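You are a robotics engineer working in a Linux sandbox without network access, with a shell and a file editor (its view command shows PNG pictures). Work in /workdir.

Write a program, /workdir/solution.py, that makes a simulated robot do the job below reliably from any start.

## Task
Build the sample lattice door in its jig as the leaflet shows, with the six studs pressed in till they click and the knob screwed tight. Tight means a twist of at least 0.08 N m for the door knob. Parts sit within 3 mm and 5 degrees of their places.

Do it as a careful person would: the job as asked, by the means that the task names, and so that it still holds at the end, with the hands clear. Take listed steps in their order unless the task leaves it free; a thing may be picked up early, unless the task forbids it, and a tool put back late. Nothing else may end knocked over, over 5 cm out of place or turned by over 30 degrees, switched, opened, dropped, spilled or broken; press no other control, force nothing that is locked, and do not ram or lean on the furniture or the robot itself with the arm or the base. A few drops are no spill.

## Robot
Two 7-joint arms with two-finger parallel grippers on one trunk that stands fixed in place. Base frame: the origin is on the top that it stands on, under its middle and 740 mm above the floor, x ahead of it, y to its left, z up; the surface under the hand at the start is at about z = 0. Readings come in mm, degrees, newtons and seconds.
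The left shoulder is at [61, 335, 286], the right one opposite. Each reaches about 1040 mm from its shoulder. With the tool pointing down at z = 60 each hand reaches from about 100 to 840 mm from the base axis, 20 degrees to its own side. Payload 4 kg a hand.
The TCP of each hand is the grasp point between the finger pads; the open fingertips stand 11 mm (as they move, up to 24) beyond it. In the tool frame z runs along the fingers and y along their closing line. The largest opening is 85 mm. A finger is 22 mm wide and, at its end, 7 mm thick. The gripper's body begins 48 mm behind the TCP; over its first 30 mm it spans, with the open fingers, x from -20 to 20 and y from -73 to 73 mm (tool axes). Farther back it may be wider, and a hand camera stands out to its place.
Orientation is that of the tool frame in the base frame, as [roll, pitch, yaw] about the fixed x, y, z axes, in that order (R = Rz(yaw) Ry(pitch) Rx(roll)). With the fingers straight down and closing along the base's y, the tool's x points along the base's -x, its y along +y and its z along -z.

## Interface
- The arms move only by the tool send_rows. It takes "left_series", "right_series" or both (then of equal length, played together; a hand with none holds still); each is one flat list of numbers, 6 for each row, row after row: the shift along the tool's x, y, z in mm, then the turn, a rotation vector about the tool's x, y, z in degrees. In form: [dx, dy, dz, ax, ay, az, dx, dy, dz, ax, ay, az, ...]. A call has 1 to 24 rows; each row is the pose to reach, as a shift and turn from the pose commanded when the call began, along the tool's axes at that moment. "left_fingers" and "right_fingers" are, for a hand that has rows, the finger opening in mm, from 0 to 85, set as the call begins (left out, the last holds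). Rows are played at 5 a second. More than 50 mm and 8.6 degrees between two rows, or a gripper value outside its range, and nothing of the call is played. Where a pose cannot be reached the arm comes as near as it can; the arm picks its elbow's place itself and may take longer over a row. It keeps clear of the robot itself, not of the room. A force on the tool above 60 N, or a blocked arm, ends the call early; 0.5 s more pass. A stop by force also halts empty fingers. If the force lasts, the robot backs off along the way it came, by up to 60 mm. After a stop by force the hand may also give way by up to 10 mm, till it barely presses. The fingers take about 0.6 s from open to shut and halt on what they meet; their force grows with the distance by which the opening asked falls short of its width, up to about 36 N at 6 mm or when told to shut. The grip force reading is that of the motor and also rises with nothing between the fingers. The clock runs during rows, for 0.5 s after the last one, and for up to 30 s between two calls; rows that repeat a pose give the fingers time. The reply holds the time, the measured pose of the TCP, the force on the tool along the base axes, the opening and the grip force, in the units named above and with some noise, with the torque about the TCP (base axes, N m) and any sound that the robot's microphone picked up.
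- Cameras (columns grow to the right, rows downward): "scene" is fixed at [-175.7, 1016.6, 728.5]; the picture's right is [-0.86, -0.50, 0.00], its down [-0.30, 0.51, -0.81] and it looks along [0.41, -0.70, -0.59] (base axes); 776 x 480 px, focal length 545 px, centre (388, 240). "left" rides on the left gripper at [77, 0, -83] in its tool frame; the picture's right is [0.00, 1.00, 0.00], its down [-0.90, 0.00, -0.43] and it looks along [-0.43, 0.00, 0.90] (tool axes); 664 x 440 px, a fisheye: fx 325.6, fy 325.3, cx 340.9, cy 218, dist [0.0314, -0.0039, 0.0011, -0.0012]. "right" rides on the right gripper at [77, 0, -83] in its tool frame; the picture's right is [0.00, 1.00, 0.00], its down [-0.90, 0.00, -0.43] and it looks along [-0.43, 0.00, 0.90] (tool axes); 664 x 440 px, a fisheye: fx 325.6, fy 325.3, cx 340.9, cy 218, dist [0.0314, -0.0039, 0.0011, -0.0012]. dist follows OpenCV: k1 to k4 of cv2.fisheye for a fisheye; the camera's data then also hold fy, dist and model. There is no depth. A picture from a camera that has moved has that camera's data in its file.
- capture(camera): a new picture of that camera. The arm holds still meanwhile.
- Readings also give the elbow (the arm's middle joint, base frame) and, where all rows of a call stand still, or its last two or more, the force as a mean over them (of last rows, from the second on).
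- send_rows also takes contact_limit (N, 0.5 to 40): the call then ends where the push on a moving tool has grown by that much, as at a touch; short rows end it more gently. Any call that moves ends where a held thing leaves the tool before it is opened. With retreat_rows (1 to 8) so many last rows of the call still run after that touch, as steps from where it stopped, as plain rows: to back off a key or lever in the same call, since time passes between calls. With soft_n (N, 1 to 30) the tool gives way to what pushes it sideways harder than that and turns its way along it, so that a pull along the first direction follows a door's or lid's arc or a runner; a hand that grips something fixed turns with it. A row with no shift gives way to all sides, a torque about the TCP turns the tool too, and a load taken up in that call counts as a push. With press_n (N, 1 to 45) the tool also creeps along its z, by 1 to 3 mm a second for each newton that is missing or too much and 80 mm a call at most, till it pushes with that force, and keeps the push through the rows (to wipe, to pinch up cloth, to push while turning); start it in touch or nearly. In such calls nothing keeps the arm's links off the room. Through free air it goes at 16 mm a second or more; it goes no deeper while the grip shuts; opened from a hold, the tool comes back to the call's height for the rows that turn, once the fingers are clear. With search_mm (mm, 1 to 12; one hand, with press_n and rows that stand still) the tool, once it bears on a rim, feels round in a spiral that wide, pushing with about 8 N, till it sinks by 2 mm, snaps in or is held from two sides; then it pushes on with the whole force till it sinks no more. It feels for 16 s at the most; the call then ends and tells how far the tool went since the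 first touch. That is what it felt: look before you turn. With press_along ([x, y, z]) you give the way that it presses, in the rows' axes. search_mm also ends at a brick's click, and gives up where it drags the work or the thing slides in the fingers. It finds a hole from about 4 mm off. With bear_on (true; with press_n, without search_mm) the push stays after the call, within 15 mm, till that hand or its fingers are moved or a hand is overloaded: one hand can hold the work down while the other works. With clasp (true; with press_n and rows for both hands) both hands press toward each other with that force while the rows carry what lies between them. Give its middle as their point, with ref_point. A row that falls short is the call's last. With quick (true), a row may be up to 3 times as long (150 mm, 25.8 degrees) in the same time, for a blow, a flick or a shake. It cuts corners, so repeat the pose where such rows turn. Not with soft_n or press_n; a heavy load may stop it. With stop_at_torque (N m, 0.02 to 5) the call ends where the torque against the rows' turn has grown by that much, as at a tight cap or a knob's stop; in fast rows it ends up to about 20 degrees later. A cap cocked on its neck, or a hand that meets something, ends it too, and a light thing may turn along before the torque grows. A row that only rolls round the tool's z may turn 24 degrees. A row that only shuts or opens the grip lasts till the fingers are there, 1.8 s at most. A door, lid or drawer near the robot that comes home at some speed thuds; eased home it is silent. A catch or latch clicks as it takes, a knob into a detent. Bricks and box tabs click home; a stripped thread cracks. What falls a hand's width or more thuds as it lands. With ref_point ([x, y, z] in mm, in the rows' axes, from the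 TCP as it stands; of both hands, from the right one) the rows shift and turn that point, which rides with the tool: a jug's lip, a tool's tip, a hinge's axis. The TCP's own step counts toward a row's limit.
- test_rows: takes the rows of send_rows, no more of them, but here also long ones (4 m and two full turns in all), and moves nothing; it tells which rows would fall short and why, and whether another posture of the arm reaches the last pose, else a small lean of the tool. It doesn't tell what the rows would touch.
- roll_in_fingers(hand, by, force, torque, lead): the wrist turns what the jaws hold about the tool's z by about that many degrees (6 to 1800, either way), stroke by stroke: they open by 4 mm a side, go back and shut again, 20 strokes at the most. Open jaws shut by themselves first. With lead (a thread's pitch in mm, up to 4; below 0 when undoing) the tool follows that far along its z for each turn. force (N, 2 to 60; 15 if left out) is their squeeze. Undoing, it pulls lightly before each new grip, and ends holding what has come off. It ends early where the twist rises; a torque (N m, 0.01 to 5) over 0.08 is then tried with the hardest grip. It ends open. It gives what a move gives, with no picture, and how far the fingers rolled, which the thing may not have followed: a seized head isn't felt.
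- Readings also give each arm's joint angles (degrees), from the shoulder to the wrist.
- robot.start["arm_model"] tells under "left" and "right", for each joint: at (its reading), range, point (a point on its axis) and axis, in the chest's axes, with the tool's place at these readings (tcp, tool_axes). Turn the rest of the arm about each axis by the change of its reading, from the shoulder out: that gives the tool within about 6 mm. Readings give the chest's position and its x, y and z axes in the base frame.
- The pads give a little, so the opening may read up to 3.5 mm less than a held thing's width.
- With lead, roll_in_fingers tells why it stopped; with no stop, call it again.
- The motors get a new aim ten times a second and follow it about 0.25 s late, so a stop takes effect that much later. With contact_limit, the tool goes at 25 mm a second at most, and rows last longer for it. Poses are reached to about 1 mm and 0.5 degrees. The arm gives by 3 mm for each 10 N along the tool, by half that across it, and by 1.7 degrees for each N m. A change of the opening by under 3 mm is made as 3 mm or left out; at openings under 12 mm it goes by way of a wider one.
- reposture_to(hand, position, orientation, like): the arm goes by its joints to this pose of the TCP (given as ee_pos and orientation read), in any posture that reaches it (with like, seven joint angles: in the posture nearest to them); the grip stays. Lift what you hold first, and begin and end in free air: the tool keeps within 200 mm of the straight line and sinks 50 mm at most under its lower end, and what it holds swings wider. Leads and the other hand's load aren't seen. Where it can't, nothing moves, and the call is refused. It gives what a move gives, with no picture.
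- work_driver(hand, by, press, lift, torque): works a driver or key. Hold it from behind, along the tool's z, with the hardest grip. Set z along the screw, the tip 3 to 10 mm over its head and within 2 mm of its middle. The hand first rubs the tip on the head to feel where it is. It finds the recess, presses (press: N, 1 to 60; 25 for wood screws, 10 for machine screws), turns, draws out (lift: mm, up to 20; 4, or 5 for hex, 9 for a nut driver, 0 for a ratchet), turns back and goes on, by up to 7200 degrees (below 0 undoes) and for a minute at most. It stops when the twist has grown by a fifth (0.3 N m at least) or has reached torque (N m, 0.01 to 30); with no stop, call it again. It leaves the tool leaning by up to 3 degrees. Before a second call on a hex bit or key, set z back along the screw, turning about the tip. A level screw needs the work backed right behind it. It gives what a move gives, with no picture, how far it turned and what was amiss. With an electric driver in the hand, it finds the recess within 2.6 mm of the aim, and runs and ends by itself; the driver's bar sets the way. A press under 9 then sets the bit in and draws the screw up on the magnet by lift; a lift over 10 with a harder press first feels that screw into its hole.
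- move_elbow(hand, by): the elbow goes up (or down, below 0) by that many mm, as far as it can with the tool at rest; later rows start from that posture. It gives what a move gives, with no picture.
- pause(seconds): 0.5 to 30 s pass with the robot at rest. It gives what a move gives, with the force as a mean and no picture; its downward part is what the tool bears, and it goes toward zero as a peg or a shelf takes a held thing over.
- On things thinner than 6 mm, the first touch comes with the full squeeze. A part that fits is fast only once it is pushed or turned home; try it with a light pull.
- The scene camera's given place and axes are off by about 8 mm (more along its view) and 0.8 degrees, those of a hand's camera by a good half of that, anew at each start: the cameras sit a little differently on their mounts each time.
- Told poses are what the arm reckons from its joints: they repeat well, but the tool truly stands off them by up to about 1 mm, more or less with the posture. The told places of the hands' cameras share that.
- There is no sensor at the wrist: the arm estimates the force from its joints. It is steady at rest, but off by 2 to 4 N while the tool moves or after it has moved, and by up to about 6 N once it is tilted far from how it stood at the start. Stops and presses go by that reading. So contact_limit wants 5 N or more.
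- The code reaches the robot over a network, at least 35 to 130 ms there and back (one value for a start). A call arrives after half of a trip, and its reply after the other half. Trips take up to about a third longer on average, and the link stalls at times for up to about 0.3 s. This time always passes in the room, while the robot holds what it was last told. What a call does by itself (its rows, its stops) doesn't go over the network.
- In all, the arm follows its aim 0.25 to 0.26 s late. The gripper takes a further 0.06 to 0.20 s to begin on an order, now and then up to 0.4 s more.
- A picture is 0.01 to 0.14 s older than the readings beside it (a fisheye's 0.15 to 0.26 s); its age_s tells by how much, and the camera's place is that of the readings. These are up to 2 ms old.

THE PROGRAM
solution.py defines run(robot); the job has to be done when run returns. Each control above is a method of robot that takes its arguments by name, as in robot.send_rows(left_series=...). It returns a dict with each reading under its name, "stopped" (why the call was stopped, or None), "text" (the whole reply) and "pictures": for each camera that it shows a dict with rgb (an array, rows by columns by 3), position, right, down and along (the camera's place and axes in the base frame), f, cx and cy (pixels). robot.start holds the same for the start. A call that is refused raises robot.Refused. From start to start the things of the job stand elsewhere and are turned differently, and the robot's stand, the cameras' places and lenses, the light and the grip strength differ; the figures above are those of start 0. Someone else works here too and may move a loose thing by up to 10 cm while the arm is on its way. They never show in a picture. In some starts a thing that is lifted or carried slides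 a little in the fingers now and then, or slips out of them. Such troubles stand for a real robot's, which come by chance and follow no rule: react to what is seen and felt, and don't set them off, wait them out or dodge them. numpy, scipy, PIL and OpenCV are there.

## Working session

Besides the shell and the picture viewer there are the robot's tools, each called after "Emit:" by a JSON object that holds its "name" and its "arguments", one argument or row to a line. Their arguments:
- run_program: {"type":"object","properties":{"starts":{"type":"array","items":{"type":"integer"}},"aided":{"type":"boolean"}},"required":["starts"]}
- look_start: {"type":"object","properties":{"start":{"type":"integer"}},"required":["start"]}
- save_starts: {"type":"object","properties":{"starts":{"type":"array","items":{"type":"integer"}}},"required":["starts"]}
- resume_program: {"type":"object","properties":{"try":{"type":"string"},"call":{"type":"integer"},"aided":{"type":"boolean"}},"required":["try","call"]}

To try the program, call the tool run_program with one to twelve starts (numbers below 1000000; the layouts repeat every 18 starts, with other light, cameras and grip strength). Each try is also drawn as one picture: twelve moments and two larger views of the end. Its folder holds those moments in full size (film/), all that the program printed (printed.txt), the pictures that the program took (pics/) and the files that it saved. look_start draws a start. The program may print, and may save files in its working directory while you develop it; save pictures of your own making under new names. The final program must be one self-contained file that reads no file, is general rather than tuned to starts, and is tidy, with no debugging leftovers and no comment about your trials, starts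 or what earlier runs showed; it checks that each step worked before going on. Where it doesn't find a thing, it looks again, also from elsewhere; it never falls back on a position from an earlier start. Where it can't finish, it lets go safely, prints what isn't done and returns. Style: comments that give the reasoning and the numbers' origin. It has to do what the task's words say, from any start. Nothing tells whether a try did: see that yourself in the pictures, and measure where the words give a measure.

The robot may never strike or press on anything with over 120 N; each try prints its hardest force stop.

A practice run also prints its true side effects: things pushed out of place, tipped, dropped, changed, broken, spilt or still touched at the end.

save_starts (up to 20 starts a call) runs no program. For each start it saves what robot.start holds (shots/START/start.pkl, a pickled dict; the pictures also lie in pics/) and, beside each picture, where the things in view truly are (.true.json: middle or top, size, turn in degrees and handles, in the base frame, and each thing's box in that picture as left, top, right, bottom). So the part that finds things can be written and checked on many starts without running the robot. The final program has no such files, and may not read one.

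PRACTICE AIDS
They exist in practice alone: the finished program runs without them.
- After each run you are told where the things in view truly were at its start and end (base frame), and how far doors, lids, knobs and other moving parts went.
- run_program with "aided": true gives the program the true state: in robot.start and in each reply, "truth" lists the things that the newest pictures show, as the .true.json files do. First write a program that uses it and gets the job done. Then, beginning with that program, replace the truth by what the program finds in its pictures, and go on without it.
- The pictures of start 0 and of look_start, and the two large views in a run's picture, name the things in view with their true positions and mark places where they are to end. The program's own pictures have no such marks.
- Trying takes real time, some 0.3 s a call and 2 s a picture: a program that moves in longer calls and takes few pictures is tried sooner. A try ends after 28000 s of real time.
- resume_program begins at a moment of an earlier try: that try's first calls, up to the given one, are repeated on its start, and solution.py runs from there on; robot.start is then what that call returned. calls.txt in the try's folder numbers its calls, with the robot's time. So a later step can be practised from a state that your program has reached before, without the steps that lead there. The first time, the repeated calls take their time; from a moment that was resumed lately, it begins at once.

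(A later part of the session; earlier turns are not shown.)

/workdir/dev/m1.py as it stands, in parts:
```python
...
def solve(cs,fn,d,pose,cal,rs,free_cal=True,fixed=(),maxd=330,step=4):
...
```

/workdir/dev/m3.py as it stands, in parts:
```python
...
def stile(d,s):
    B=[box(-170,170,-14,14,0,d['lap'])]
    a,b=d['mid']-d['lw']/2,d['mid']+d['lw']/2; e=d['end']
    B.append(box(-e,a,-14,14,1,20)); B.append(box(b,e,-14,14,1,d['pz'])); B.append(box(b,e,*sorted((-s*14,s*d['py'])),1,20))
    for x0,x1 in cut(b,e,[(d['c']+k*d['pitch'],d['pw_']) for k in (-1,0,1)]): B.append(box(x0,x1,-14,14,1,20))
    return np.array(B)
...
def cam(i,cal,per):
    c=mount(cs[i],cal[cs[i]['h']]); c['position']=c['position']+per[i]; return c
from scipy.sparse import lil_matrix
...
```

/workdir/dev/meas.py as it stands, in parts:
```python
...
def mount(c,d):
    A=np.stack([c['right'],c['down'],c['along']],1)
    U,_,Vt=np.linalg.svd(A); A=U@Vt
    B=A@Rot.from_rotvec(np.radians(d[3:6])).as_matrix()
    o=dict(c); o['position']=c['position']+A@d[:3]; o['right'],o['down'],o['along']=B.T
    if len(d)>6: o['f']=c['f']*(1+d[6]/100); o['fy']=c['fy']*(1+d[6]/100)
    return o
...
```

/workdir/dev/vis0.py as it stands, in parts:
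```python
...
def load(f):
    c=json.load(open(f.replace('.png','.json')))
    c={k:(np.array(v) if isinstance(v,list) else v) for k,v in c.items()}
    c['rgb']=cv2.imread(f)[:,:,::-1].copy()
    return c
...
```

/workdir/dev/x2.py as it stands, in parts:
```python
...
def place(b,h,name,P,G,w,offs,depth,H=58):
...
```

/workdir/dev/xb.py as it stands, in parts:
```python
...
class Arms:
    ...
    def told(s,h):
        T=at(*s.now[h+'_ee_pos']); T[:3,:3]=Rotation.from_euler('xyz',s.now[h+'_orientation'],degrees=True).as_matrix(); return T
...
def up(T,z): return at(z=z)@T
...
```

View /workdir/pics/a.png

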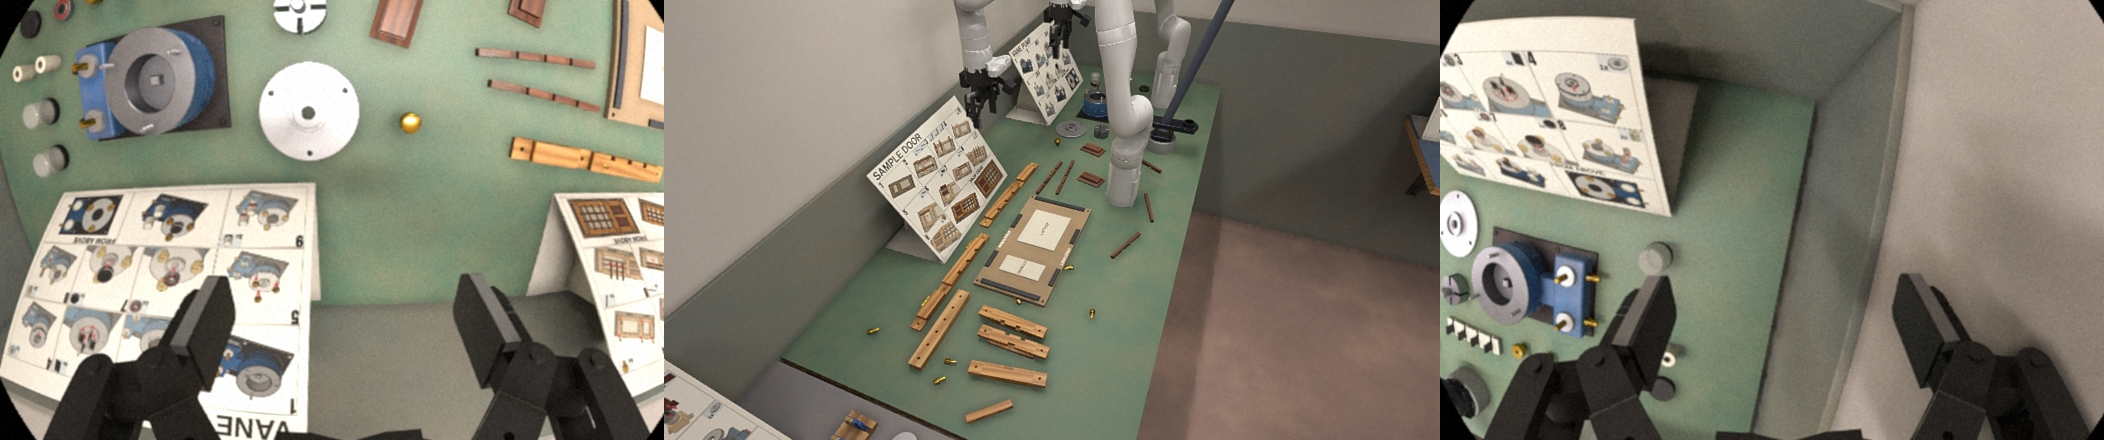

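```bash
mkdir -p /workdir/src; cd /workdir/src; cat > a_geometry.py <<'EOF'
import itertools
import math

import cv2
import numpy as np
from scipy.spatial.transform import Rotation

HANDS = ("left", "right")


# ---------------------------------------------------------------------------
# Poses: 4x4 matrices, in mm and degrees
# ---------------------------------------------------------------------------

def at(x=0.0, y=0.0, z=0.0):
    pose = np.eye(4)
    pose[:3, 3] = x, y, z
    return pose


def about(axis, degrees):
    c, s = math.cos(math.radians(degrees)), math.sin(math.radians(degrees))
    i, j = (axis + 1) % 3, (axis + 2) % 3
    pose = np.eye(4)
    pose[i, i], pose[i, j], pose[j, i], pose[j, j] = c, -s, s, c
    return pose


def rx(degrees):
    return about(0, degrees)


def ry(degrees):
    return about(1, degrees)


def rz(degrees):
    return about(2, degrees)


def flat(x, y, yaw, z=0.0):
    return at(x, y, z) @ rz(yaw)


def raised(pose, height):
    return at(z=height) @ pose


def yaw_of(pose):
    return math.degrees(math.atan2(pose[1, 0], pose[0, 0]))


def inverse(pose):
    back = np.eye(4)
    back[:3, :3] = pose[:3, :3].T
    back[:3, 3] = -pose[:3, :3].T @ pose[:3, 3]
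    return back


def apply(pose, points):
    return np.asarray(points, float) @ pose[:3, :3].T + pose[:3, 3]


def step_between(start, end):
    """Shift and rotation vector from one pose to another, in the first one's axes."""
    change = inverse(start) @ end
    return np.r_[change[:3, 3], Rotation.from_matrix(change[:3, :3]).as_rotvec(degrees=True)]


def stepped(pose, step):
    change = at(*step[:3])
    change[:3, :3] = Rotation.from_rotvec(step[3:], degrees=True).as_matrix()
    return pose @ change


def length(vectors):
    return np.linalg.norm(vectors, axis=-1)


def unit(vectors):
    return vectors / np.maximum(length(vectors), 1e-9)[..., None]


def grid_of(*axes):
    """All combinations of the given values, one to a row."""
    return np.stack(np.meshgrid(*axes, indexing="ij"), -1).reshape(-1, len(axes)).astype(float)


DOWN = rx(180)  # fingers down, the camera's side of the hand toward +x

EOF
cat > b_shapes.py <<'EOF'

# ---------------------------------------------------------------------------
# Shapes of the things
# ---------------------------------------------------------------------------

class Blocks:
    """A union of boxes (x0, x1, y0, y1, z0, z1), with round holes (x, y, z) in its top faces."""

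    def __init__(self, boxes, holes=(), pitch=2.5):
        self.boxes = np.sort(np.array(boxes, float).reshape(-1, 3, 2), axis=2)
        self.holes = np.array(holes, float).reshape(-1, 3)
        axes, points, tangents = np.eye(3), [], []
        for box, axis, side_i, side_j in itertools.product(self.boxes, range(3), (0, 1), (0, 1)):
            i, j = (axis + 1) % 3, (axis + 2) % 3
            span = box[axis, 1] - box[axis, 0] - 2
            count = max(1, int(span / pitch))
            edge = np.zeros((count, 3))
            edge[:, axis] = box[axis, 0] + 1 + (np.arange(count) + 0.5) / count * span
            edge[:, i], edge[:, j] = box[i, side_i], box[j, side_j]
            # A real edge has material in one of the four quarters round it, or in three.
            filled = sum(self.contains(edge + 0.2 * (a * axes[i] + b * axes[j])).astype(int)
                         for a in (-1, 1) for b in (-1, 1))
            points += list(edge[filled % 2 == 1])
            tangents += [axes[axis]] * int((filled % 2).sum())
        for hole, angle in itertools.product(self.holes, np.arange(12) * math.pi / 6):
            points.append(hole + HOLE_RADIUS * np.array([math.cos(angle), math.sin(angle), 0]))
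            tangents.append([-math.sin(angle), math.cos(angle), 0])
        points, first = np.unique(np.round(points, 2), axis=0, return_index=True)
        self.points, self.tangents = points, np.array(tangents)[first]

    def contains(self, points):
        points = points[:, None]
        return ((points > self.boxes[..., 0]) & (points < self.boxes[..., 1])).all(2).any(1)

    def outline(self, eye):
        seen = ~self.hides(self.points, eye)
        return self.points[seen], self.tangents[seen]

    def hides(self, points, eye, margin=-0.05):
        way = unit(eye - points)[:, None]
        way = np.where(np.abs(way) < 1e-9, 1e-9, way)
        near = (self.boxes[..., 0] - margin - points[:, None]) / way
        far = (self.boxes[..., 1] + margin - points[:, None]) / way
        enter, leave = np.minimum(near, far).max(2), np.maximum(near, far).min(2)
        return ((leave > enter) & (leave > 0)).any(1)


class Turned:
    """A solid of revolution about z, given by its profile (radius, z) from the bottom up."""

    def __init__(self, profile):
        self.profile = np.array(profile, float)
        self.boxes = np.array([[[-r, r], [-r, r], [z0, z1]] for r, z0, z1 in
                               ((max(a[0], b[0]), a[1], b[1]) for a, b in zip(profile, profile[1:])) if z1 > z0])

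    def contains(self, points, margin=0.0):
        radii, heights = self.profile.T
        limit = np.interp(points[..., 2], heights + 1e-6 * np.arange(len(heights)), radii)
        return ((np.hypot(points[..., 0], points[..., 1]) < limit + margin)
                & (points[..., 2] > heights[0] - margin) & (points[..., 2] < heights[-1] + margin))

    def outline(self, eye):
        """The silhouette: where the line of sight grazes a flank or a rim."""
        bearing, distance = math.atan2(eye[1], eye[0]), max(math.hypot(eye[0], eye[1]), 1e-6)
        points, tangents = [], []
        for start, end in zip(self.profile, self.profile[1:]):
            along = unit(end - start)
            cosine = (start[0] - along[0] / (along[1] + 1e-9) * (start[1] - eye[2])) / distance
            if abs(cosine) < 1:
                count = max(1, int(length(end - start) / 1.2))
                for k, side in itertools.product(range(count), (-1, 1)):
                    r, z = start + (end - start) * (k + 0.5) / count
                    angle = bearing + side * math.acos(cosine)
                    points.append((r * math.cos(angle), r * math.sin(angle), z))
                    tangents.append((along[0] * math.cos(angle), along[0] * math.sin(angle), along[1]))
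        for r, z in self.profile[self.profile[:, 0] > 0]:
            for angle in np.linspace(0, 2 * math.pi, int(4 * r) + 4, endpoint=False):
                points.append((r * math.cos(angle), r * math.sin(angle), z))
                tangents.append((-math.sin(angle), math.cos(angle), 0))
        points, tangents = np.array(points), np.array(tangents)
        sight = points[:, None] + unit(eye - points)[:, None] * np.arange(-30, 30, 0.4)[:, None]
        grazing = ~self.contains(sight, -0.08).any(1)
        return points[grazing], tangents[grazing]

    def hides(self, points, eye, margin=-0.05):
        way = unit(eye - points)
        nearest = ((np.array([0, 0, self.profile[:, 1].mean()]) - points) * way).sum(1)
        reach = np.maximum(nearest[:, None] + np.arange(-20, 20, 1.0), 0)
        return self.contains(points[:, None] + way[:, None] * reach[..., None], margin).any(1)


def between(start, end, centres, width):
    """The stretches that remain of start..end when notches of that width are cut out."""
    ends = [start] + [centre + side * width / 2 for centre in centres for side in (-1, 1)] + [end]
    return list(zip(ends[::2], ends[1::2]))


# All sizes below were measured on the parts with the hand cameras.  The door's frame has its origin
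# in the middle of the jig, x toward the head rail and y toward the hinge stile.  Each part's frame
# lies in the middle of its underside, with x along its length.
HOLE_RADIUS = 2.7
BOARD_TOP = 12.0
LAP_FLOOR = 10.0  # laps, pockets and ledges all lie at half the frame's thickness
FRAME_TOP = 20.0
STILE_Y = 71.0
RAIL_X = (-156.0, -45.0, 156.0)  # kick, lock and head rail
BAR_Y = (-20.0, 20.0)
BAR_X = (12.25, 55.5, 98.75)
PANEL_X, LATTICE_X = -100.5, 55.5
PIN_X, PIN_TOP = -8.0, 31.0


def jig_shape():
    boxes = [(-190, 190, -100, 100, 0, BOARD_TOP),
             (-128, -73, -56.7, 56.7, 11, 16), (-15, 126.2, -56.7, 56.7, 11, 16)]  # the white pads
    for s in (-1, 1):  # the fences
        boxes += [(s * 170.3, s * 185, -82.5, 82.5, 11, 15),
                  (-130.5, -69.5, s * 85.3, s * 99.5, 11, 15), (29.5, 90.5, s * 85.3, s * 99.5, 11, 15)]
    return Blocks(boxes, pitch=4)


def stile_shape(inner):
    """inner: the side (+1 or -1 along y) that has the pockets for the short bars."""
    boxes = [(-170, 170, -14, 14, 0, LAP_FLOOR), (-141.7, -59.4, -14, 14, 1, FRAME_TOP),
             (-30.5, 141.7, -14 * inner, 7.2 * inner, 1, FRAME_TOP)]
    boxes += [(a, b, -14, 14, 1, FRAME_TOP) for a, b in between(-30.5, 141.7, BAR_X, 10.8)]
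    if inner > 0:
        boxes.append((PIN_X - 2, PIN_X + 2, -2, 2, 1, PIN_TOP))
    return Blocks(boxes, [(x, 0, LAP_FLOOR) for x in RAIL_X])


def rail_shape(right_side, left_side):
    """Each long side (-y, +y) is "plain" or takes the "muntin" (with the panels' ledge) or the "bars"."""
    boxes = [(-56.8, 56.8, -14, 14, 0, LAP_FLOOR), (-85, 85, -7.2, 7.2, LAP_FLOOR, FRAME_TOP)]
    for s, kind in ((-1, right_side), (1, left_side)):
        centres, width = {"plain": ((), 0), "muntin": ((0,), 16.4), "bars": (BAR_Y, 10.8)}[kind]
        boxes += [(a, b, 0, s * 14, LAP_FLOOR, FRAME_TOP) for a, b in between(-85, 85, centres, width)]
        if kind == "muntin":
            boxes.append((-56.8, 56.8, 0, s * 19, 0, LAP_FLOOR))
    return Blocks(boxes, [(s * STILE_Y, 0, FRAME_TOP) for s in (-1, 1)])


JIG = jig_shape()
SHAPES = {
    "hinge stile": stile_shape(-1),
    "lock stile": stile_shape(1),
    "kick rail": rail_shape("muntin", "plain"),
    "lock rail": rail_shape("bars", "muntin"),
    "head rail": rail_shape("plain", "bars"),
    "muntin": Blocks([(-47.7, 47.7, -8, 8, 0, 12)]),
    "panel": Blocks([(-41, 41, -24, 24, 0, 6), (-31.8, 31.8, -14.8, 14.8, 1, 17)]),
    "long bar": Blocks([(-93, 93, -5, 5, 0, 5.6)] + [
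        (a, b, -5, 5, 1, 12) for a, b in between(-93, 93, (-43.25, 0, 43.25), 11.2)], pitch=2),
    "short bar": Blocks([(-63.6, 63.6, -5, 5, 5.6, 12)] + [
        (a, b, -5, 5, 0, 11) for a, b in between(-63.6, 63.6, BAR_Y, 11)], pitch=2),
    # The stud's frame lies under its head, the knob's under its neck, both with z up as fitted.
    "stud": Turned([(0, -16), (1.2, -16), (2.6, -13), (2.6, 0), (7, 0), (7, 7), (6, 9.8), (3.5, 11.5), (0, 12)]),
    "knob": Turned([(0, 0), (6, 0), (6, 13), (12, 13), (12, 23), (10, 26), (5.5, 27.6), (0, 28)]),
}

EOF
cat > c_sight.py <<'EOF'

# ---------------------------------------------------------------------------
# Pictures, and fitting shapes to the edges in them
# ---------------------------------------------------------------------------

CAMERA_IN_TOOL = at(77, 0, -83) @ ry(-25.5) @ rz(90)  # as the task gives it


class Frame:
    """A pose that a fit may correct.  spread: how far off it may be, along and about its own axes."""

    def __init__(self, pose, spread=(0,) * 6):
        self.pose, self.spread = pose, np.array(spread, float)


class Thing(Frame):
    def __init__(self, kind, pose, spread=(0,) * 6):
        super().__init__(pose, spread)
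        self.kind = kind
        self.shape = JIG if kind == "jig" else SHAPES[kind]

    def hides(self, points, eye, margin):
        back = inverse(self.pose)
        return self.shape.hides(apply(back, points), apply(back, eye), margin)


class Picture:
    def __init__(self, data, mount, opening=None):
        """mount: the Frame that corrects the camera's told place.  opening: that of its hand."""
        self.rgb = np.asarray(data["rgb"], np.uint8)
        self.focal = np.array([data["f"], data.get("fy") or data["f"]], float)
        self.centre = np.array([data["cx"], data["cy"]], float)
        self.distortion = data.get("dist")
        self.told = at(*data["position"])
        u, _, vt = np.linalg.svd(np.array([data["right"], data["down"], data["along"]], float).T)
        self.told[:3, :3] = u @ vt
        self.mount = mount
        # The arm stands off its told pose by up to 1 mm, differently in each posture.
        self.slack = Frame(np.eye(4), (0.4, 0.4, 0.4, 0.08, 0.08, 0.08))
        self.usable = np.ones(self.rgb.shape[:2], np.uint8)
        if opening is not None:
            self.mask_hand(opening)

    @property
    def pose(self):
        return self.told @ self.slack.pose @ self.mount.pose

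    @property
    def eye(self):
        return self.pose[:3, 3]

    def project(self, points, pose=None):
        x, y, z = np.moveaxis(apply(inverse(self.pose if pose is None else pose), points), -1, 0)
        if self.distortion is None:
            scale = 1 / np.maximum(z, 1e-3)
        else:
            radius = np.hypot(x, y) + 1e-9
            angle = np.minimum(np.arctan2(radius, z), 1.5)
            scale = angle * np.polyval([*self.distortion[3::-1], 1], angle * angle) / radius
        return self.centre + self.focal * np.stack([x * scale, y * scale], -1)

    def mask_hand(self, opening):
        """Strike out the picture's rim, the lens's dark corners and the hand's own fingers."""
        rows, columns = np.indices(self.usable.shape)
        self.usable[np.hypot(columns - self.centre[0], rows - self.centre[1]) > 335] = 0
        self.usable[:4] = self.usable[-4:] = self.usable[:, :4] = self.usable[:, -4:] = 0
        for side, box in itertools.product((-1, 1), hand_boxes(opening)):
            corners = grid_of(*(np.linspace(low, high, 4) for low, high in box.reshape(3, 2))) * (1, side, 1)
            pixels = self.project(corners, CAMERA_IN_TOOL @ self.mount.pose)
            cv2.fillConvexPoly(self.usable, cv2.convexHull(np.round(pixels).astype(np.int32)), 0)
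        self.usable = cv2.erode(self.usable, np.ones((7, 7), np.uint8))

    def sample(self, image, pixels, interpolation=cv2.INTER_LINEAR):
        """The image's values at a two-dimensional array of pixels."""
        pixels = np.clip(pixels, -9, 3000).astype(np.float32)
        return cv2.remap(image, pixels[..., 0], pixels[..., 1], interpolation)

    def shows(self, pixels):
        inside = ((pixels >= 0) & (pixels <= np.array(self.usable.shape[::-1]) - 1)).all(-1)
        index = np.round(pixels * inside[..., None]).astype(int)
        return inside & (self.usable[index[..., 1], index[..., 0]] > 0)


class Edges:
    """The edges that a thing should show in a picture, and the contrast found across each of them."""

    PITCH = 0.5  # pixels between the samples across an edge

    def __init__(self, picture, thing, others, reach):
        self.picture, self.thing = picture, thing
        eye = picture.eye
        local, tangents = thing.shape.outline(apply(inverse(thing.pose), eye))
        points = apply(thing.pose, local)
        pixels = picture.project(points)
        along = picture.project(points + tangents @ thing.pose[:3, :3].T) - pixels
        # Under half a pixel to the millimetre an edge is too far off, or seen too much end on.
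        keep = picture.shows(pixels) & (length(along) > 0.5)
        for other in others:
            if other is not thing and keep.any():
                keep[keep] = ~other.hides(points[keep], eye, -0.6)
        self.local, self.points, self.pixels = local[keep], points[keep], pixels[keep]
        self.along = unit(along[keep])
        self.across = self.along[:, ::-1] * (-1, 1)
        self.count = len(self.local)
        if self.count:
            # How far each sample moves across its edge for a millimetre along each base axis.
            self.gradient = np.stack([((picture.project(self.points + axis) - self.pixels) * self.across).sum(1)
                                      for axis in np.eye(3)], 1)
            self.offsets = np.arange(-reach, reach + 0.1, self.PITCH)
            self.contrast = self.measure_contrast()

    def measure_contrast(self):
        picture, offsets = self.picture, self.offsets
        wider = offsets[0] - 0.75 + self.PITCH * np.arange(len(offsets) + 3)
        line = self.pixels[:, None] + self.across[:, None] * wider[:, None]
        image = picture.rgb.astype(np.float32)
        colours = sum(picture.sample(image, line + k * self.along[:, None], cv2.INTER_CUBIC)
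                      for k in (-1.5, 0, 1.5)) / 3
        shown = picture.shows(line)
        return length(colours[:, 3:] - colours[:, :-3]) / 1.5 * shown[:, 3:] * shown[:, :-3]

    def jacobian(self, pose):
        """Pixels across the edge for each mm and degree by which the thing moves in this frame."""
        turning = np.cross(self.points - pose[:3, 3], self.gradient) * math.pi / 180
        return np.hstack([self.gradient @ pose[:3, :3], turning @ pose[:3, :3]])

    def found(self):
        """For each sample the offset of the edge that the picture shows, and how much to trust it."""
        c, reach = self.contrast, self.offsets[-1]
        peaks = (c[:, 1:-1] >= c[:, 2:]) & (c[:, 1:-1] > c[:, :-2])
        merit = peaks * c[:, 1:-1] * np.exp(-(self.offsets[1:-1] / reach) ** 2)
        best, rows = merit.argmax(1) + 1, np.arange(self.count)
        before, peak, after = c[rows, best - 1], c[rows, best], c[rows, best + 1]
        offset = self.offsets[best] + self.PITCH / 2 * (before - after) / np.minimum(before - 2 * peak + after, -1e-6)
        # Two parallel edges within the blur of each other can't be told apart.
        apart = self.pixels[:, None] - self.pixels
        gap = np.abs((apart * self.across[:, None]).sum(2))
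        crowded = ((gap > 0.8) & (gap < 3) & (np.abs((apart * self.along[:, None]).sum(2)) < 4)
                   & (np.abs(self.along @ self.along.T) > 0.9)).any(1)
        trust = np.clip((peak - 4) / 10, 0, 1) * (merit.max(1) > 0) * np.where(crowded, 0.1, 1)
        return np.clip(offset, -reach, reach), trust


def edges_of(pictures, things, others, reach):
    sets = (Edges(picture, thing, others, reach) for picture in pictures for thing in things)
    return [edges for edges in sets if edges.count >= 4]


def refine(pictures, things, others=(), reaches=(4, 3, 2, 2), mounts=()):
    """Robust least squares over the things' poses and, if mounts are given, the cameras' too."""
    frames = list(things) + list(mounts) + ([picture.slack for picture in pictures] if mounts else [])
    column = {id(frame): 6 * i for i, frame in enumerate(frames)}
    stiffness = 1 / np.maximum(np.concatenate([frame.spread for frame in frames]), 1e-5) ** 2
    moved = np.zeros(len(stiffness))
    for reach in reaches:
        blocks = []
        for edges in edges_of(pictures, things, others, reach):
            parts = [(edges.thing, edges.jacobian(edges.thing.pose))]
            if mounts:
                camera = -edges.jacobian(edges.picture.pose)
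                parts += [(edges.picture.mount, camera), (edges.picture.slack, camera)]
            index = np.concatenate([column[id(frame)] + np.arange(6) for frame, _ in parts])
            blocks.append((index, np.hstack([part for _, part in parts]), *edges.found()))
        step = np.zeros(len(stiffness))
        for _ in range(6):
            normal, pull = np.diag(stiffness), -stiffness * moved
            for index, jacobian, offset, trust in blocks:
                # Neighbouring samples share their errors, so each counts as if good to 1.5 pixels only.
                weight = trust / (1 + ((offset - jacobian @ step[index]) / (reach / 4)) ** 2) / 1.5 ** 2
                normal[np.ix_(index, index)] += (jacobian.T * weight) @ jacobian
                pull[index] += jacobian.T @ (weight * offset)
            step = np.linalg.solve(normal, pull)
        moved += step
        for frame in frames:
            frame.pose = stepped(frame.pose, step[column[id(frame)]:][:6])

EOF
cat > ../dev/lib.py <<'EOF'
import sys,glob,json,pickle,time
import numpy as np, cv2
np.set_printoptions(precision=2,suppress=True,linewidth=190)
_src=''.join(open(f).read() for f in sorted(glob.glob('/workdir/src/[a-z]_*.py')))
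open('/tmp/sol.py','w').write(_src); sys.path.insert(0,'/tmp')
from sol import *
import sol
def data(f):
    c=json.load(open(f.replace('.png','.json'))); c['rgb']=cv2.imread(f)[:,:,::-1].copy(); return c
def save(n,im): cv2.imwrite('/workdir/pics/'+n,np.clip(im,0,255).astype(np.uint8)[:,:,::-1])
def draw(p,things,sc=2,others=None,mask=True):
    im=cv2.resize(p.rgb,None,fx=sc,fy=sc,interpolation=cv2.INTER_CUBIC)
    if mask:
        cs,_=cv2.findContours(cv2.resize(p.usable,None,fx=sc,fy=sc,interpolation=cv2.INTER_NEAREST),cv2.RETR_LIST,cv2.CHAIN_APPROX_SIMPLE); cv2.drawContours(im,cs,-1,(255,0,255),1)
    for t in things:
        e=Edges(p,t,things if others is None else others,2)
        for u in e.pixels: cv2.circle(im,(int(((u[0]+.5)*sc-.5)*4),int(((u[1]+.5)*sc-.5)*4)),3,(0,0,255),-1,cv2.LINE_AA,2)
    return im
def crop(p,t,half=45,sc=3,others=()):
    u=p.project(t.pose[:3,3]); im=cv2.copyMakeBorder(draw(p,[t],sc,others),*[half*sc]*4,cv2.BORDER_CONSTANT)
    x,y=np.clip(u,0,np.array(p.rgb.shape[1::-1])-1).astype(int)*sc; return im[y:y+2*half*sc,x:x+2*half*sc]
def tile(ims,n):
    ims=list(ims); ims+=[np.zeros_like(ims[0])]*(-len(ims)%n); return np.vstack([np.hstack(ims[i:i+n]) for i in range(0,len(ims),n)])
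EOF
cat >> b_shapes.py <<'EOF'

def fingertip(opening):
    """How far the fingertips stand beyond the TCP: they swing forward as they close (found by touch)."""
    return float(np.interp(opening, (0, 14, 28, 45, 65, 85), (24.8, 25.0, 24.4, 22.6, 18.6, 11.7)))


def hand_boxes(opening):
    """The finger on the +y side and its linkage, as boxes in the tool frame."""
    y, tip = opening / 2, fingertip(opening)
    return np.array([(-11, 11, y, y + 7, tip - 38, tip),
                     (-8, 8, y + 6, y + 14, tip - 38, tip - 20),
                     (-14, 14, y, y + 24, tip - 56, tip - 37),
                     (-20, 20, max(0, y - 22), y + 12, -60, tip - 45),
                     (-14, 14, y + 12, 62 + y / 4, -70, tip - 56),
                     (-38, 38, 0, 40, -100, -72)])

EOF
cd ../dev; cat > t1.py <<'EOF'
from lib import *
d,cal,per,O=pickle.load(open('all.pk','rb'))
M={h:Frame(stepped(np.eye(4),cal[h])) for h in HANDS}
fs=sorted(glob.glob('/workdir/runs/006_start16/pics/*left.png'))[-5:]
print(fs)
ims=[draw(Picture(data(f),M['left'],w),[],1) for f,w in zip(fs,(85,45,28,14,0))]
save('a.png',tile(ims,3))
EOF
python3 t1.py; grep -n "capture" ../runs/006_start16/calls.txt | tr '\n' ' '
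```

```text
['/workdir/runs/006_start16/pics/014_left.png', '/workdir/runs/006_start16/pics/020_left.png', '/workdir/runs/006_start16/pics/026_left.png', '/workdir/runs/006_start16/pics/032_left.png', '/workdir/runs/006_start16/pics/038_left.png']
12:12 17.6 s capture 17:17 23.1 s capture 22:22 27.9 s capture 27:27 32.4 s capture 32:32 36.9 s capture 
```

View /workdir/pics/a.png

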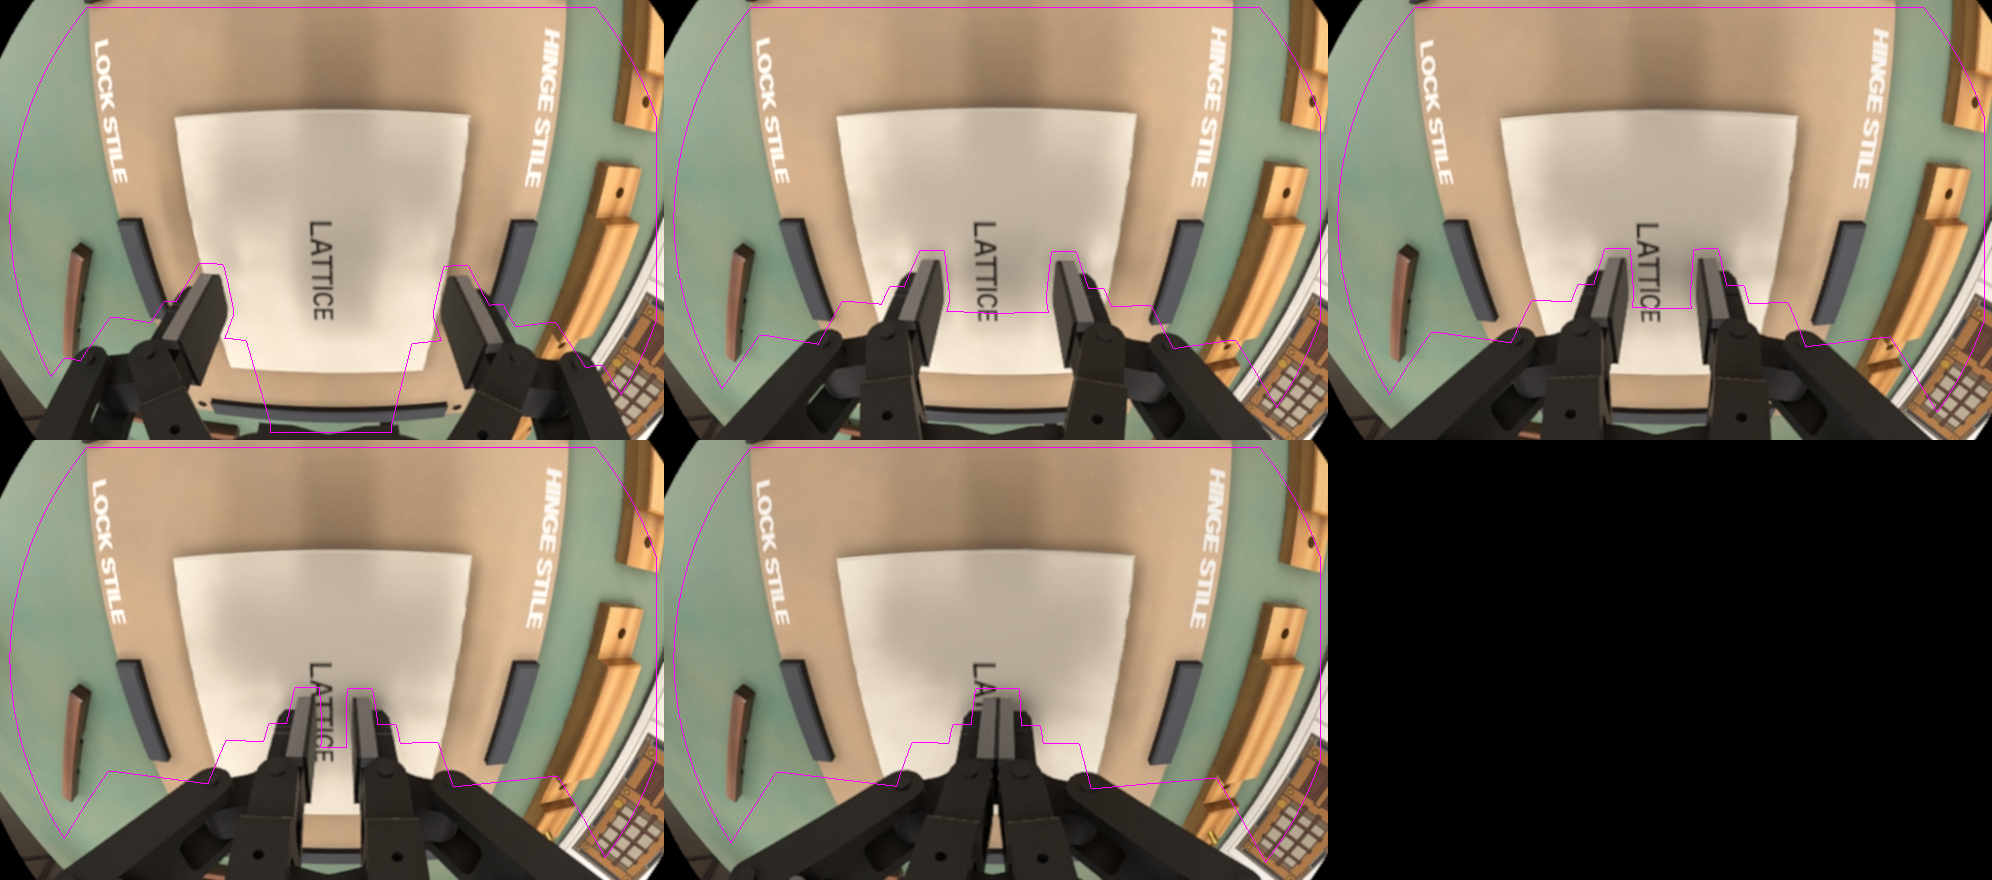

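```bash
cd /workdir/dev; python3 - <<'EOF'
s=open('../src/b_shapes.py').read()
s=s.replace("(-20, 20, max(0, y - 22), y + 12, -60, tip - 45),","(-20, 20, y + 2, y + 14, -60, tip - 40),")
open('../src/b_shapes.py','w').write(s)
EOF
cat > t2.py <<'EOF'
from lib import *
d,cal,per,O=pickle.load(open('all.pk','rb'))
M={h:Frame(stepped(np.eye(4),cal[h])) for h in HANDS}
fs=sorted(glob.glob('/workdir/runs/005_start16/pics/*.png'))[3:]+sorted(glob.glob('/workdir/runs/004_start16/pics/*.png'))[3:]
P=[Picture(data(f),M['left' if 'left' in f else 'right'],85) for f in fs]
for p,e in zip(P,per): p.told=at(*e)@p.told
ims=[]
for x,y,yaw in ((473,431,-90),(537,275,-45),(442,147,-22),(303,220,-60),(135,224,-140),(600,450,90),(260,-494,None)):
    t=Thing('stud',flat(x,y,yaw,7)@ry(90),(1,5,5,15,2,0)) if yaw is not None else Thing('knob',at(x,y),(5,5,1,0,0,0))
    ps=sorted([p for p in P if p.shows(p.project(t.pose[:3,3]))],key=lambda p:length(p.eye-t.pose[:3,3]))[:5]
    t0=time.time(); refine(ps,[t],reaches=(8,6,4,3,2,2))
    z=t.pose[:3,2]; print(t.pose[:3,3],np.degrees([np.arctan2(z[1],z[0]),np.arcsin(z[2])]),round(time.time()-t0,2))
    ims+=[crop(p,t,40,3) for p in ps[:3]]
t=Thing('lock stile',flat(*O['ls']),(1,1,1,.2,.2,.2)); ps=sorted([p for p in P if p.shows(p.project(t.pose[:3,3]))],key=lambda p:length(p.eye-t.pose[:3,3]))[:5]
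refine(ps,[t]); sol.SHAPES['pin']=Turned([(0,0),(2.5,0),(2.5,10.5),(2,11),(0,11)]); k=Thing('pin',t.pose@at(-8,0,20),(3,3,1,0,0,0)); refine(ps,[k],reaches=(5,4,3,2,2)); print((inverse(t.pose)@k.pose)[:3,3]); ims+=[crop(p,k,40,3) for p in ps[:3]]
save('a.png',tile(ims,8))
EOF
python3 t2.py
```

```text
[472.6  433.59   7.27] [-99.35  -0.4 ] 0.14
[539.67 276.69   6.83] [-40.43  -0.06] 0.32
[442.96 150.14   7.3 ] [-19.84   0.28] 0.17
[305.06 222.54   6.86] [-58.54  -0.06] 0.18
[136.07 225.51   7.01] [-142.01    0.57] 0.17
[597.21 453.24   8.36] [91.42 -0.61] 0.17
[ 260.68 -494.83    2.17] [-65.32  90.  ] 0.21
[-6.8   0.58 18.47]
```

View /workdir/pics/a.png

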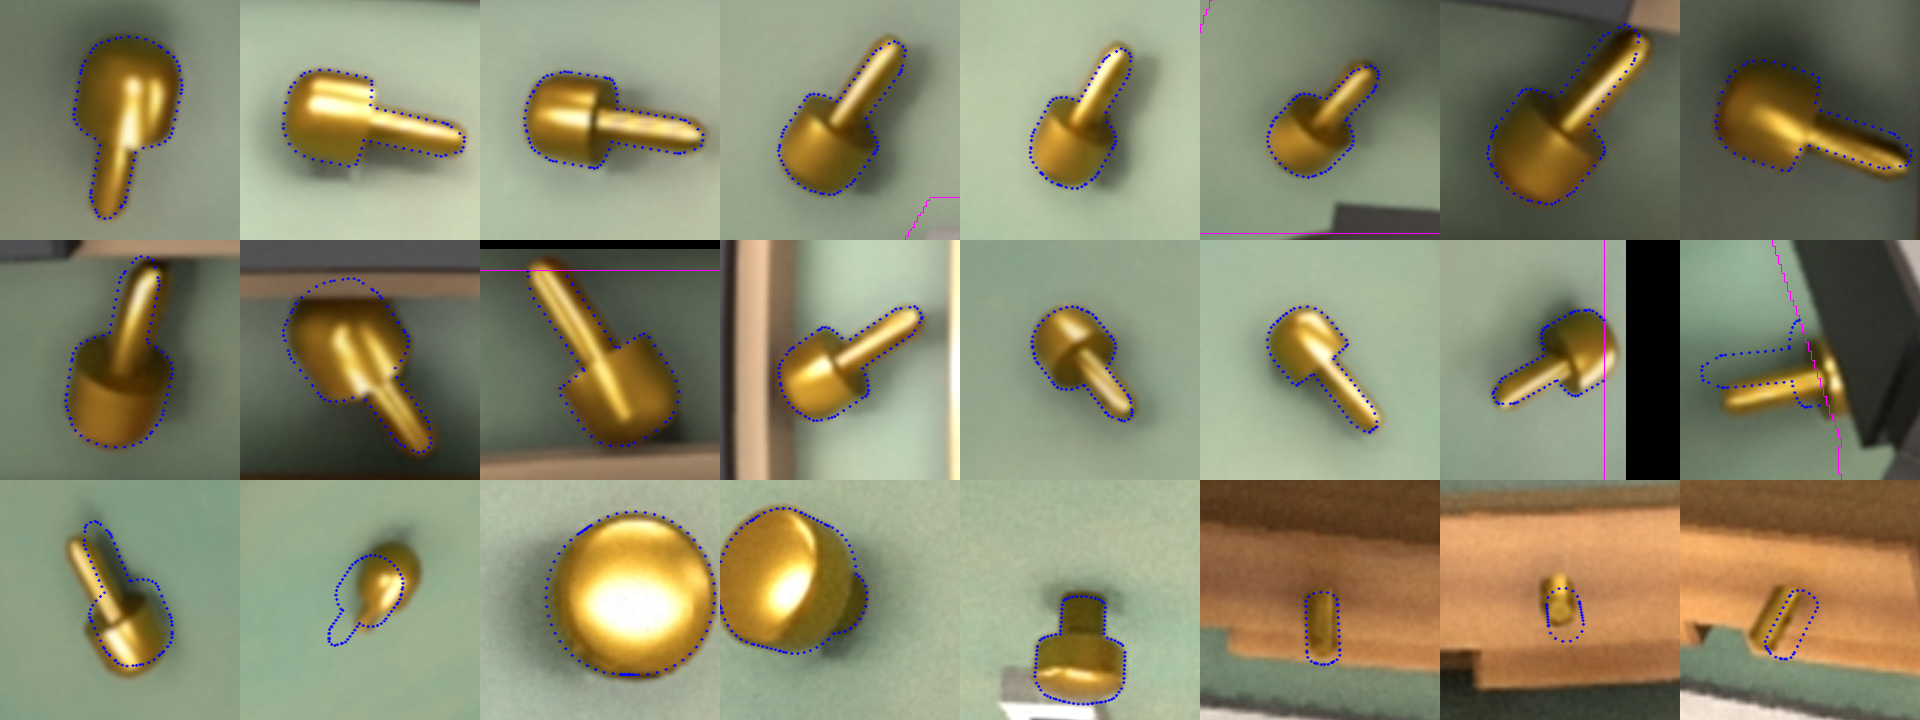

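```bash
cd /workdir/dev; python3 - <<'EOF'
s=open('../src/b_shapes.py').read()
s=s.replace('''        grazing = ~self.contains(sight, -0.08).any(1)
        return points[grazing], tangents[grazing]
''','''        grazing = ~self.contains(sight, -0.08).any(1)
        points, tangents, sight = points[grazing], tangents[grazing], sight[grazing]
        # All tangents get the same sense round the silhouette, so that inside and outside are known.
        beside = 0.6 * unit(np.cross(eye - points, tangents))[:, None]
        wrong = self.contains(sight + beside).sum(1) < self.contains(sight - beside).sum(1)
        return points, np.where(wrong[:, None], -tangents, tangents)
''')
open('../src/b_shapes.py','w').write(s)
s=open('../src/c_sight.py').read()
s=s.replace('''        shown = picture.shows(line)
        return length(colours[:, 3:] - colours[:, :-3]) / 1.5 * shown[:, 3:] * shown[:, :-3]
''','''        if isinstance(self.thing.shape, Turned):
            # Highlights make strong edges inside a brass thing; its lack of blue marks the true outline.
            brass = 200 * yellowness(colours)
            change = np.maximum(brass[:, 3:] - brass[:, :-3], 0)
        else:
            change = length(colours[:, 3:] - colours[:, :-3])
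        shown = picture.shows(line)
        return change / 1.5 * shown[:, 3:] * shown[:, :-3]
''').replace('''class Edges:''','''def yellowness(colours):
    """0 for grey and about so for the bench, 0.4 for the light wood, 0.8 for brass."""
    return 1 - 3 * (colours[..., 2] + 4) / (colours.sum(-1) + 12)


class Edges:''').replace("self.across = self.along[:, ::-1] * (-1, 1)","self.across = self.along[:, ::-1] * (1, -1)")
open('../src/c_sight.py','w').write(s)
EOF
python3 t2.py
```

```text
[472.19 433.85   7.24] [-99.29  -0.05] 0.23
[538.97 276.73   7.36] [-39.     0.55] 0.21
[442.46 149.57   7.52] [-9.83  0.41] 0.37
[304.93 222.62   7.44] [-60.8   -0.02] 0.38
[135.74 226.12   7.2 ] [-142.31    0.03] 0.2
[601.43 456.58   7.56] [102.32   0.26] 0.21
[ 260.91 -494.91    2.51] [-31.61  90.  ] 0.24
[-6.97  0.5  18.89]
```

View /workdir/pics/a.png

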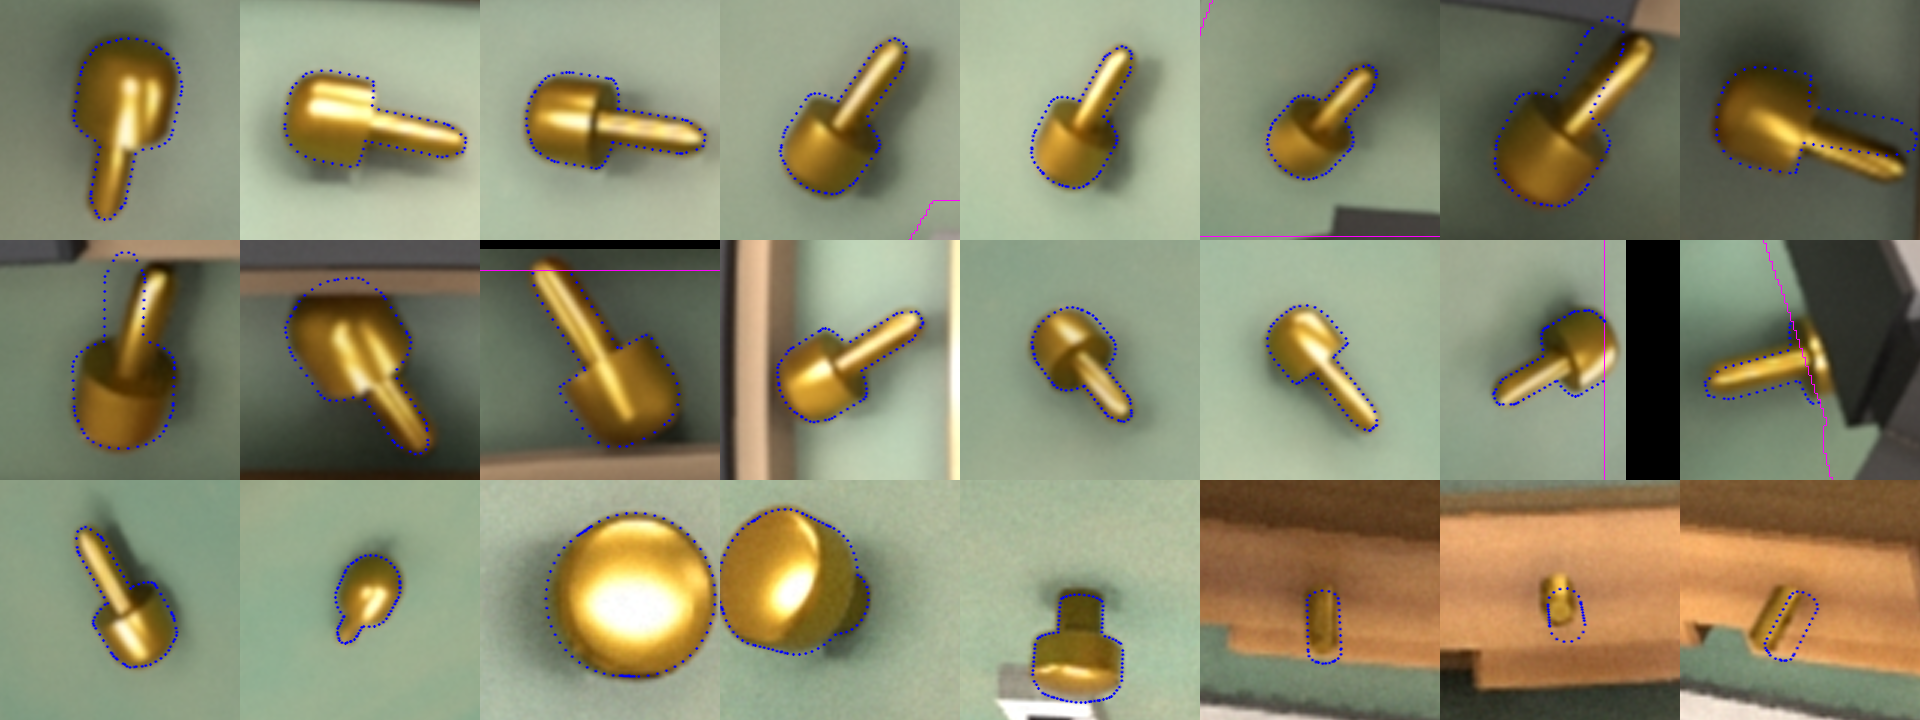

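```bash
cd /workdir/dev; cat > t3.py <<'EOF'
exec(open('t2.py').read().split('ims=[]')[0])
ims=[]
sol.SHAPES['pin']=Turned([(0,0),(2.3,0),(2.3,10.5),(2,11),(0,11)])
for t in (Thing('stud',flat(442,149,-25,7)@ry(90),(1,5,5,15,2,0)),Thing('pin',flat(*O['ls'])@at(-8,0,20),(3,3,1,0,0,0))):
    ps=sorted([p for p in P if p.shows(p.project(t.pose[:3,3]))],key=lambda p:length(p.eye-t.pose[:3,3]))[:7]
    ims+=[crop(p,t,40,3) for p in ps]
    for r in (3,2,2):
        refine(ps,[t],reaches=(r,)); print(t.pose[:3,3],t.pose[:3,2],[(P.index(e.picture),e.count,round(float(e.found()[1].mean()),2)) for e in edges_of(ps,[t],[],r)])
    ims+=[crop(p,t,40,3) for p in ps]
print((inverse(flat(*O['ls']))@t.pose)[:3,3])
save('a.png',tile(ims,7))
EOF
python3 t3.py
```

```text
[442.65 149.77   6.74] [ 0.93 -0.37  0.04] [(17, 79, 0.47), (18, 68, 0.57), (16, 73, 0.85), (42, 60, 0.58), (41, 67, 0.96), (39, 77, 0.67), (6, 69, 0.59)]
[442.82 149.94   6.99] [ 0.93 -0.37  0.06] [(17, 79, 0.43), (18, 72, 0.53), (16, 73, 0.6), (42, 63, 0.5), (41, 69, 0.72), (39, 75, 0.58), (6, 70, 0.35)]
[442.82 150.18   7.05] [ 0.91 -0.4   0.08] [(17, 77, 0.51), (18, 72, 0.55), (16, 74, 0.76), (42, 65, 0.5), (41, 69, 0.86), (39, 73, 0.72), (6, 70, 0.59)]
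[ 485.66 -143.37   19.93] [-0. -0.  1.] [(51, 31, 0.09), (26, 35, 0.3), (25, 35, 0.47), (50, 38, 0.34), (52, 37, 0.48), (27, 35, 0.66), (22, 30, 0.38)]
[ 485.58 -143.25   19.96] [-0. -0.  1.] [(51, 31, 0.02), (26, 35, 0.22), (25, 35, 0.46), (50, 38, 0.35), (52, 37, 0.41), (27, 35, 0.54), (22, 30, 0.35)]
[ 485.56 -143.24   20.01] [-0. -0.  1.] [(51, 31, 0.02), (26, 35, 0.22), (25, 35, 0.47), (50, 38, 0.35), (52, 37, 0.38), (27, 35, 0.56), (22, 30, 0.35)]
[-8.57 -0.45 20.01]
```

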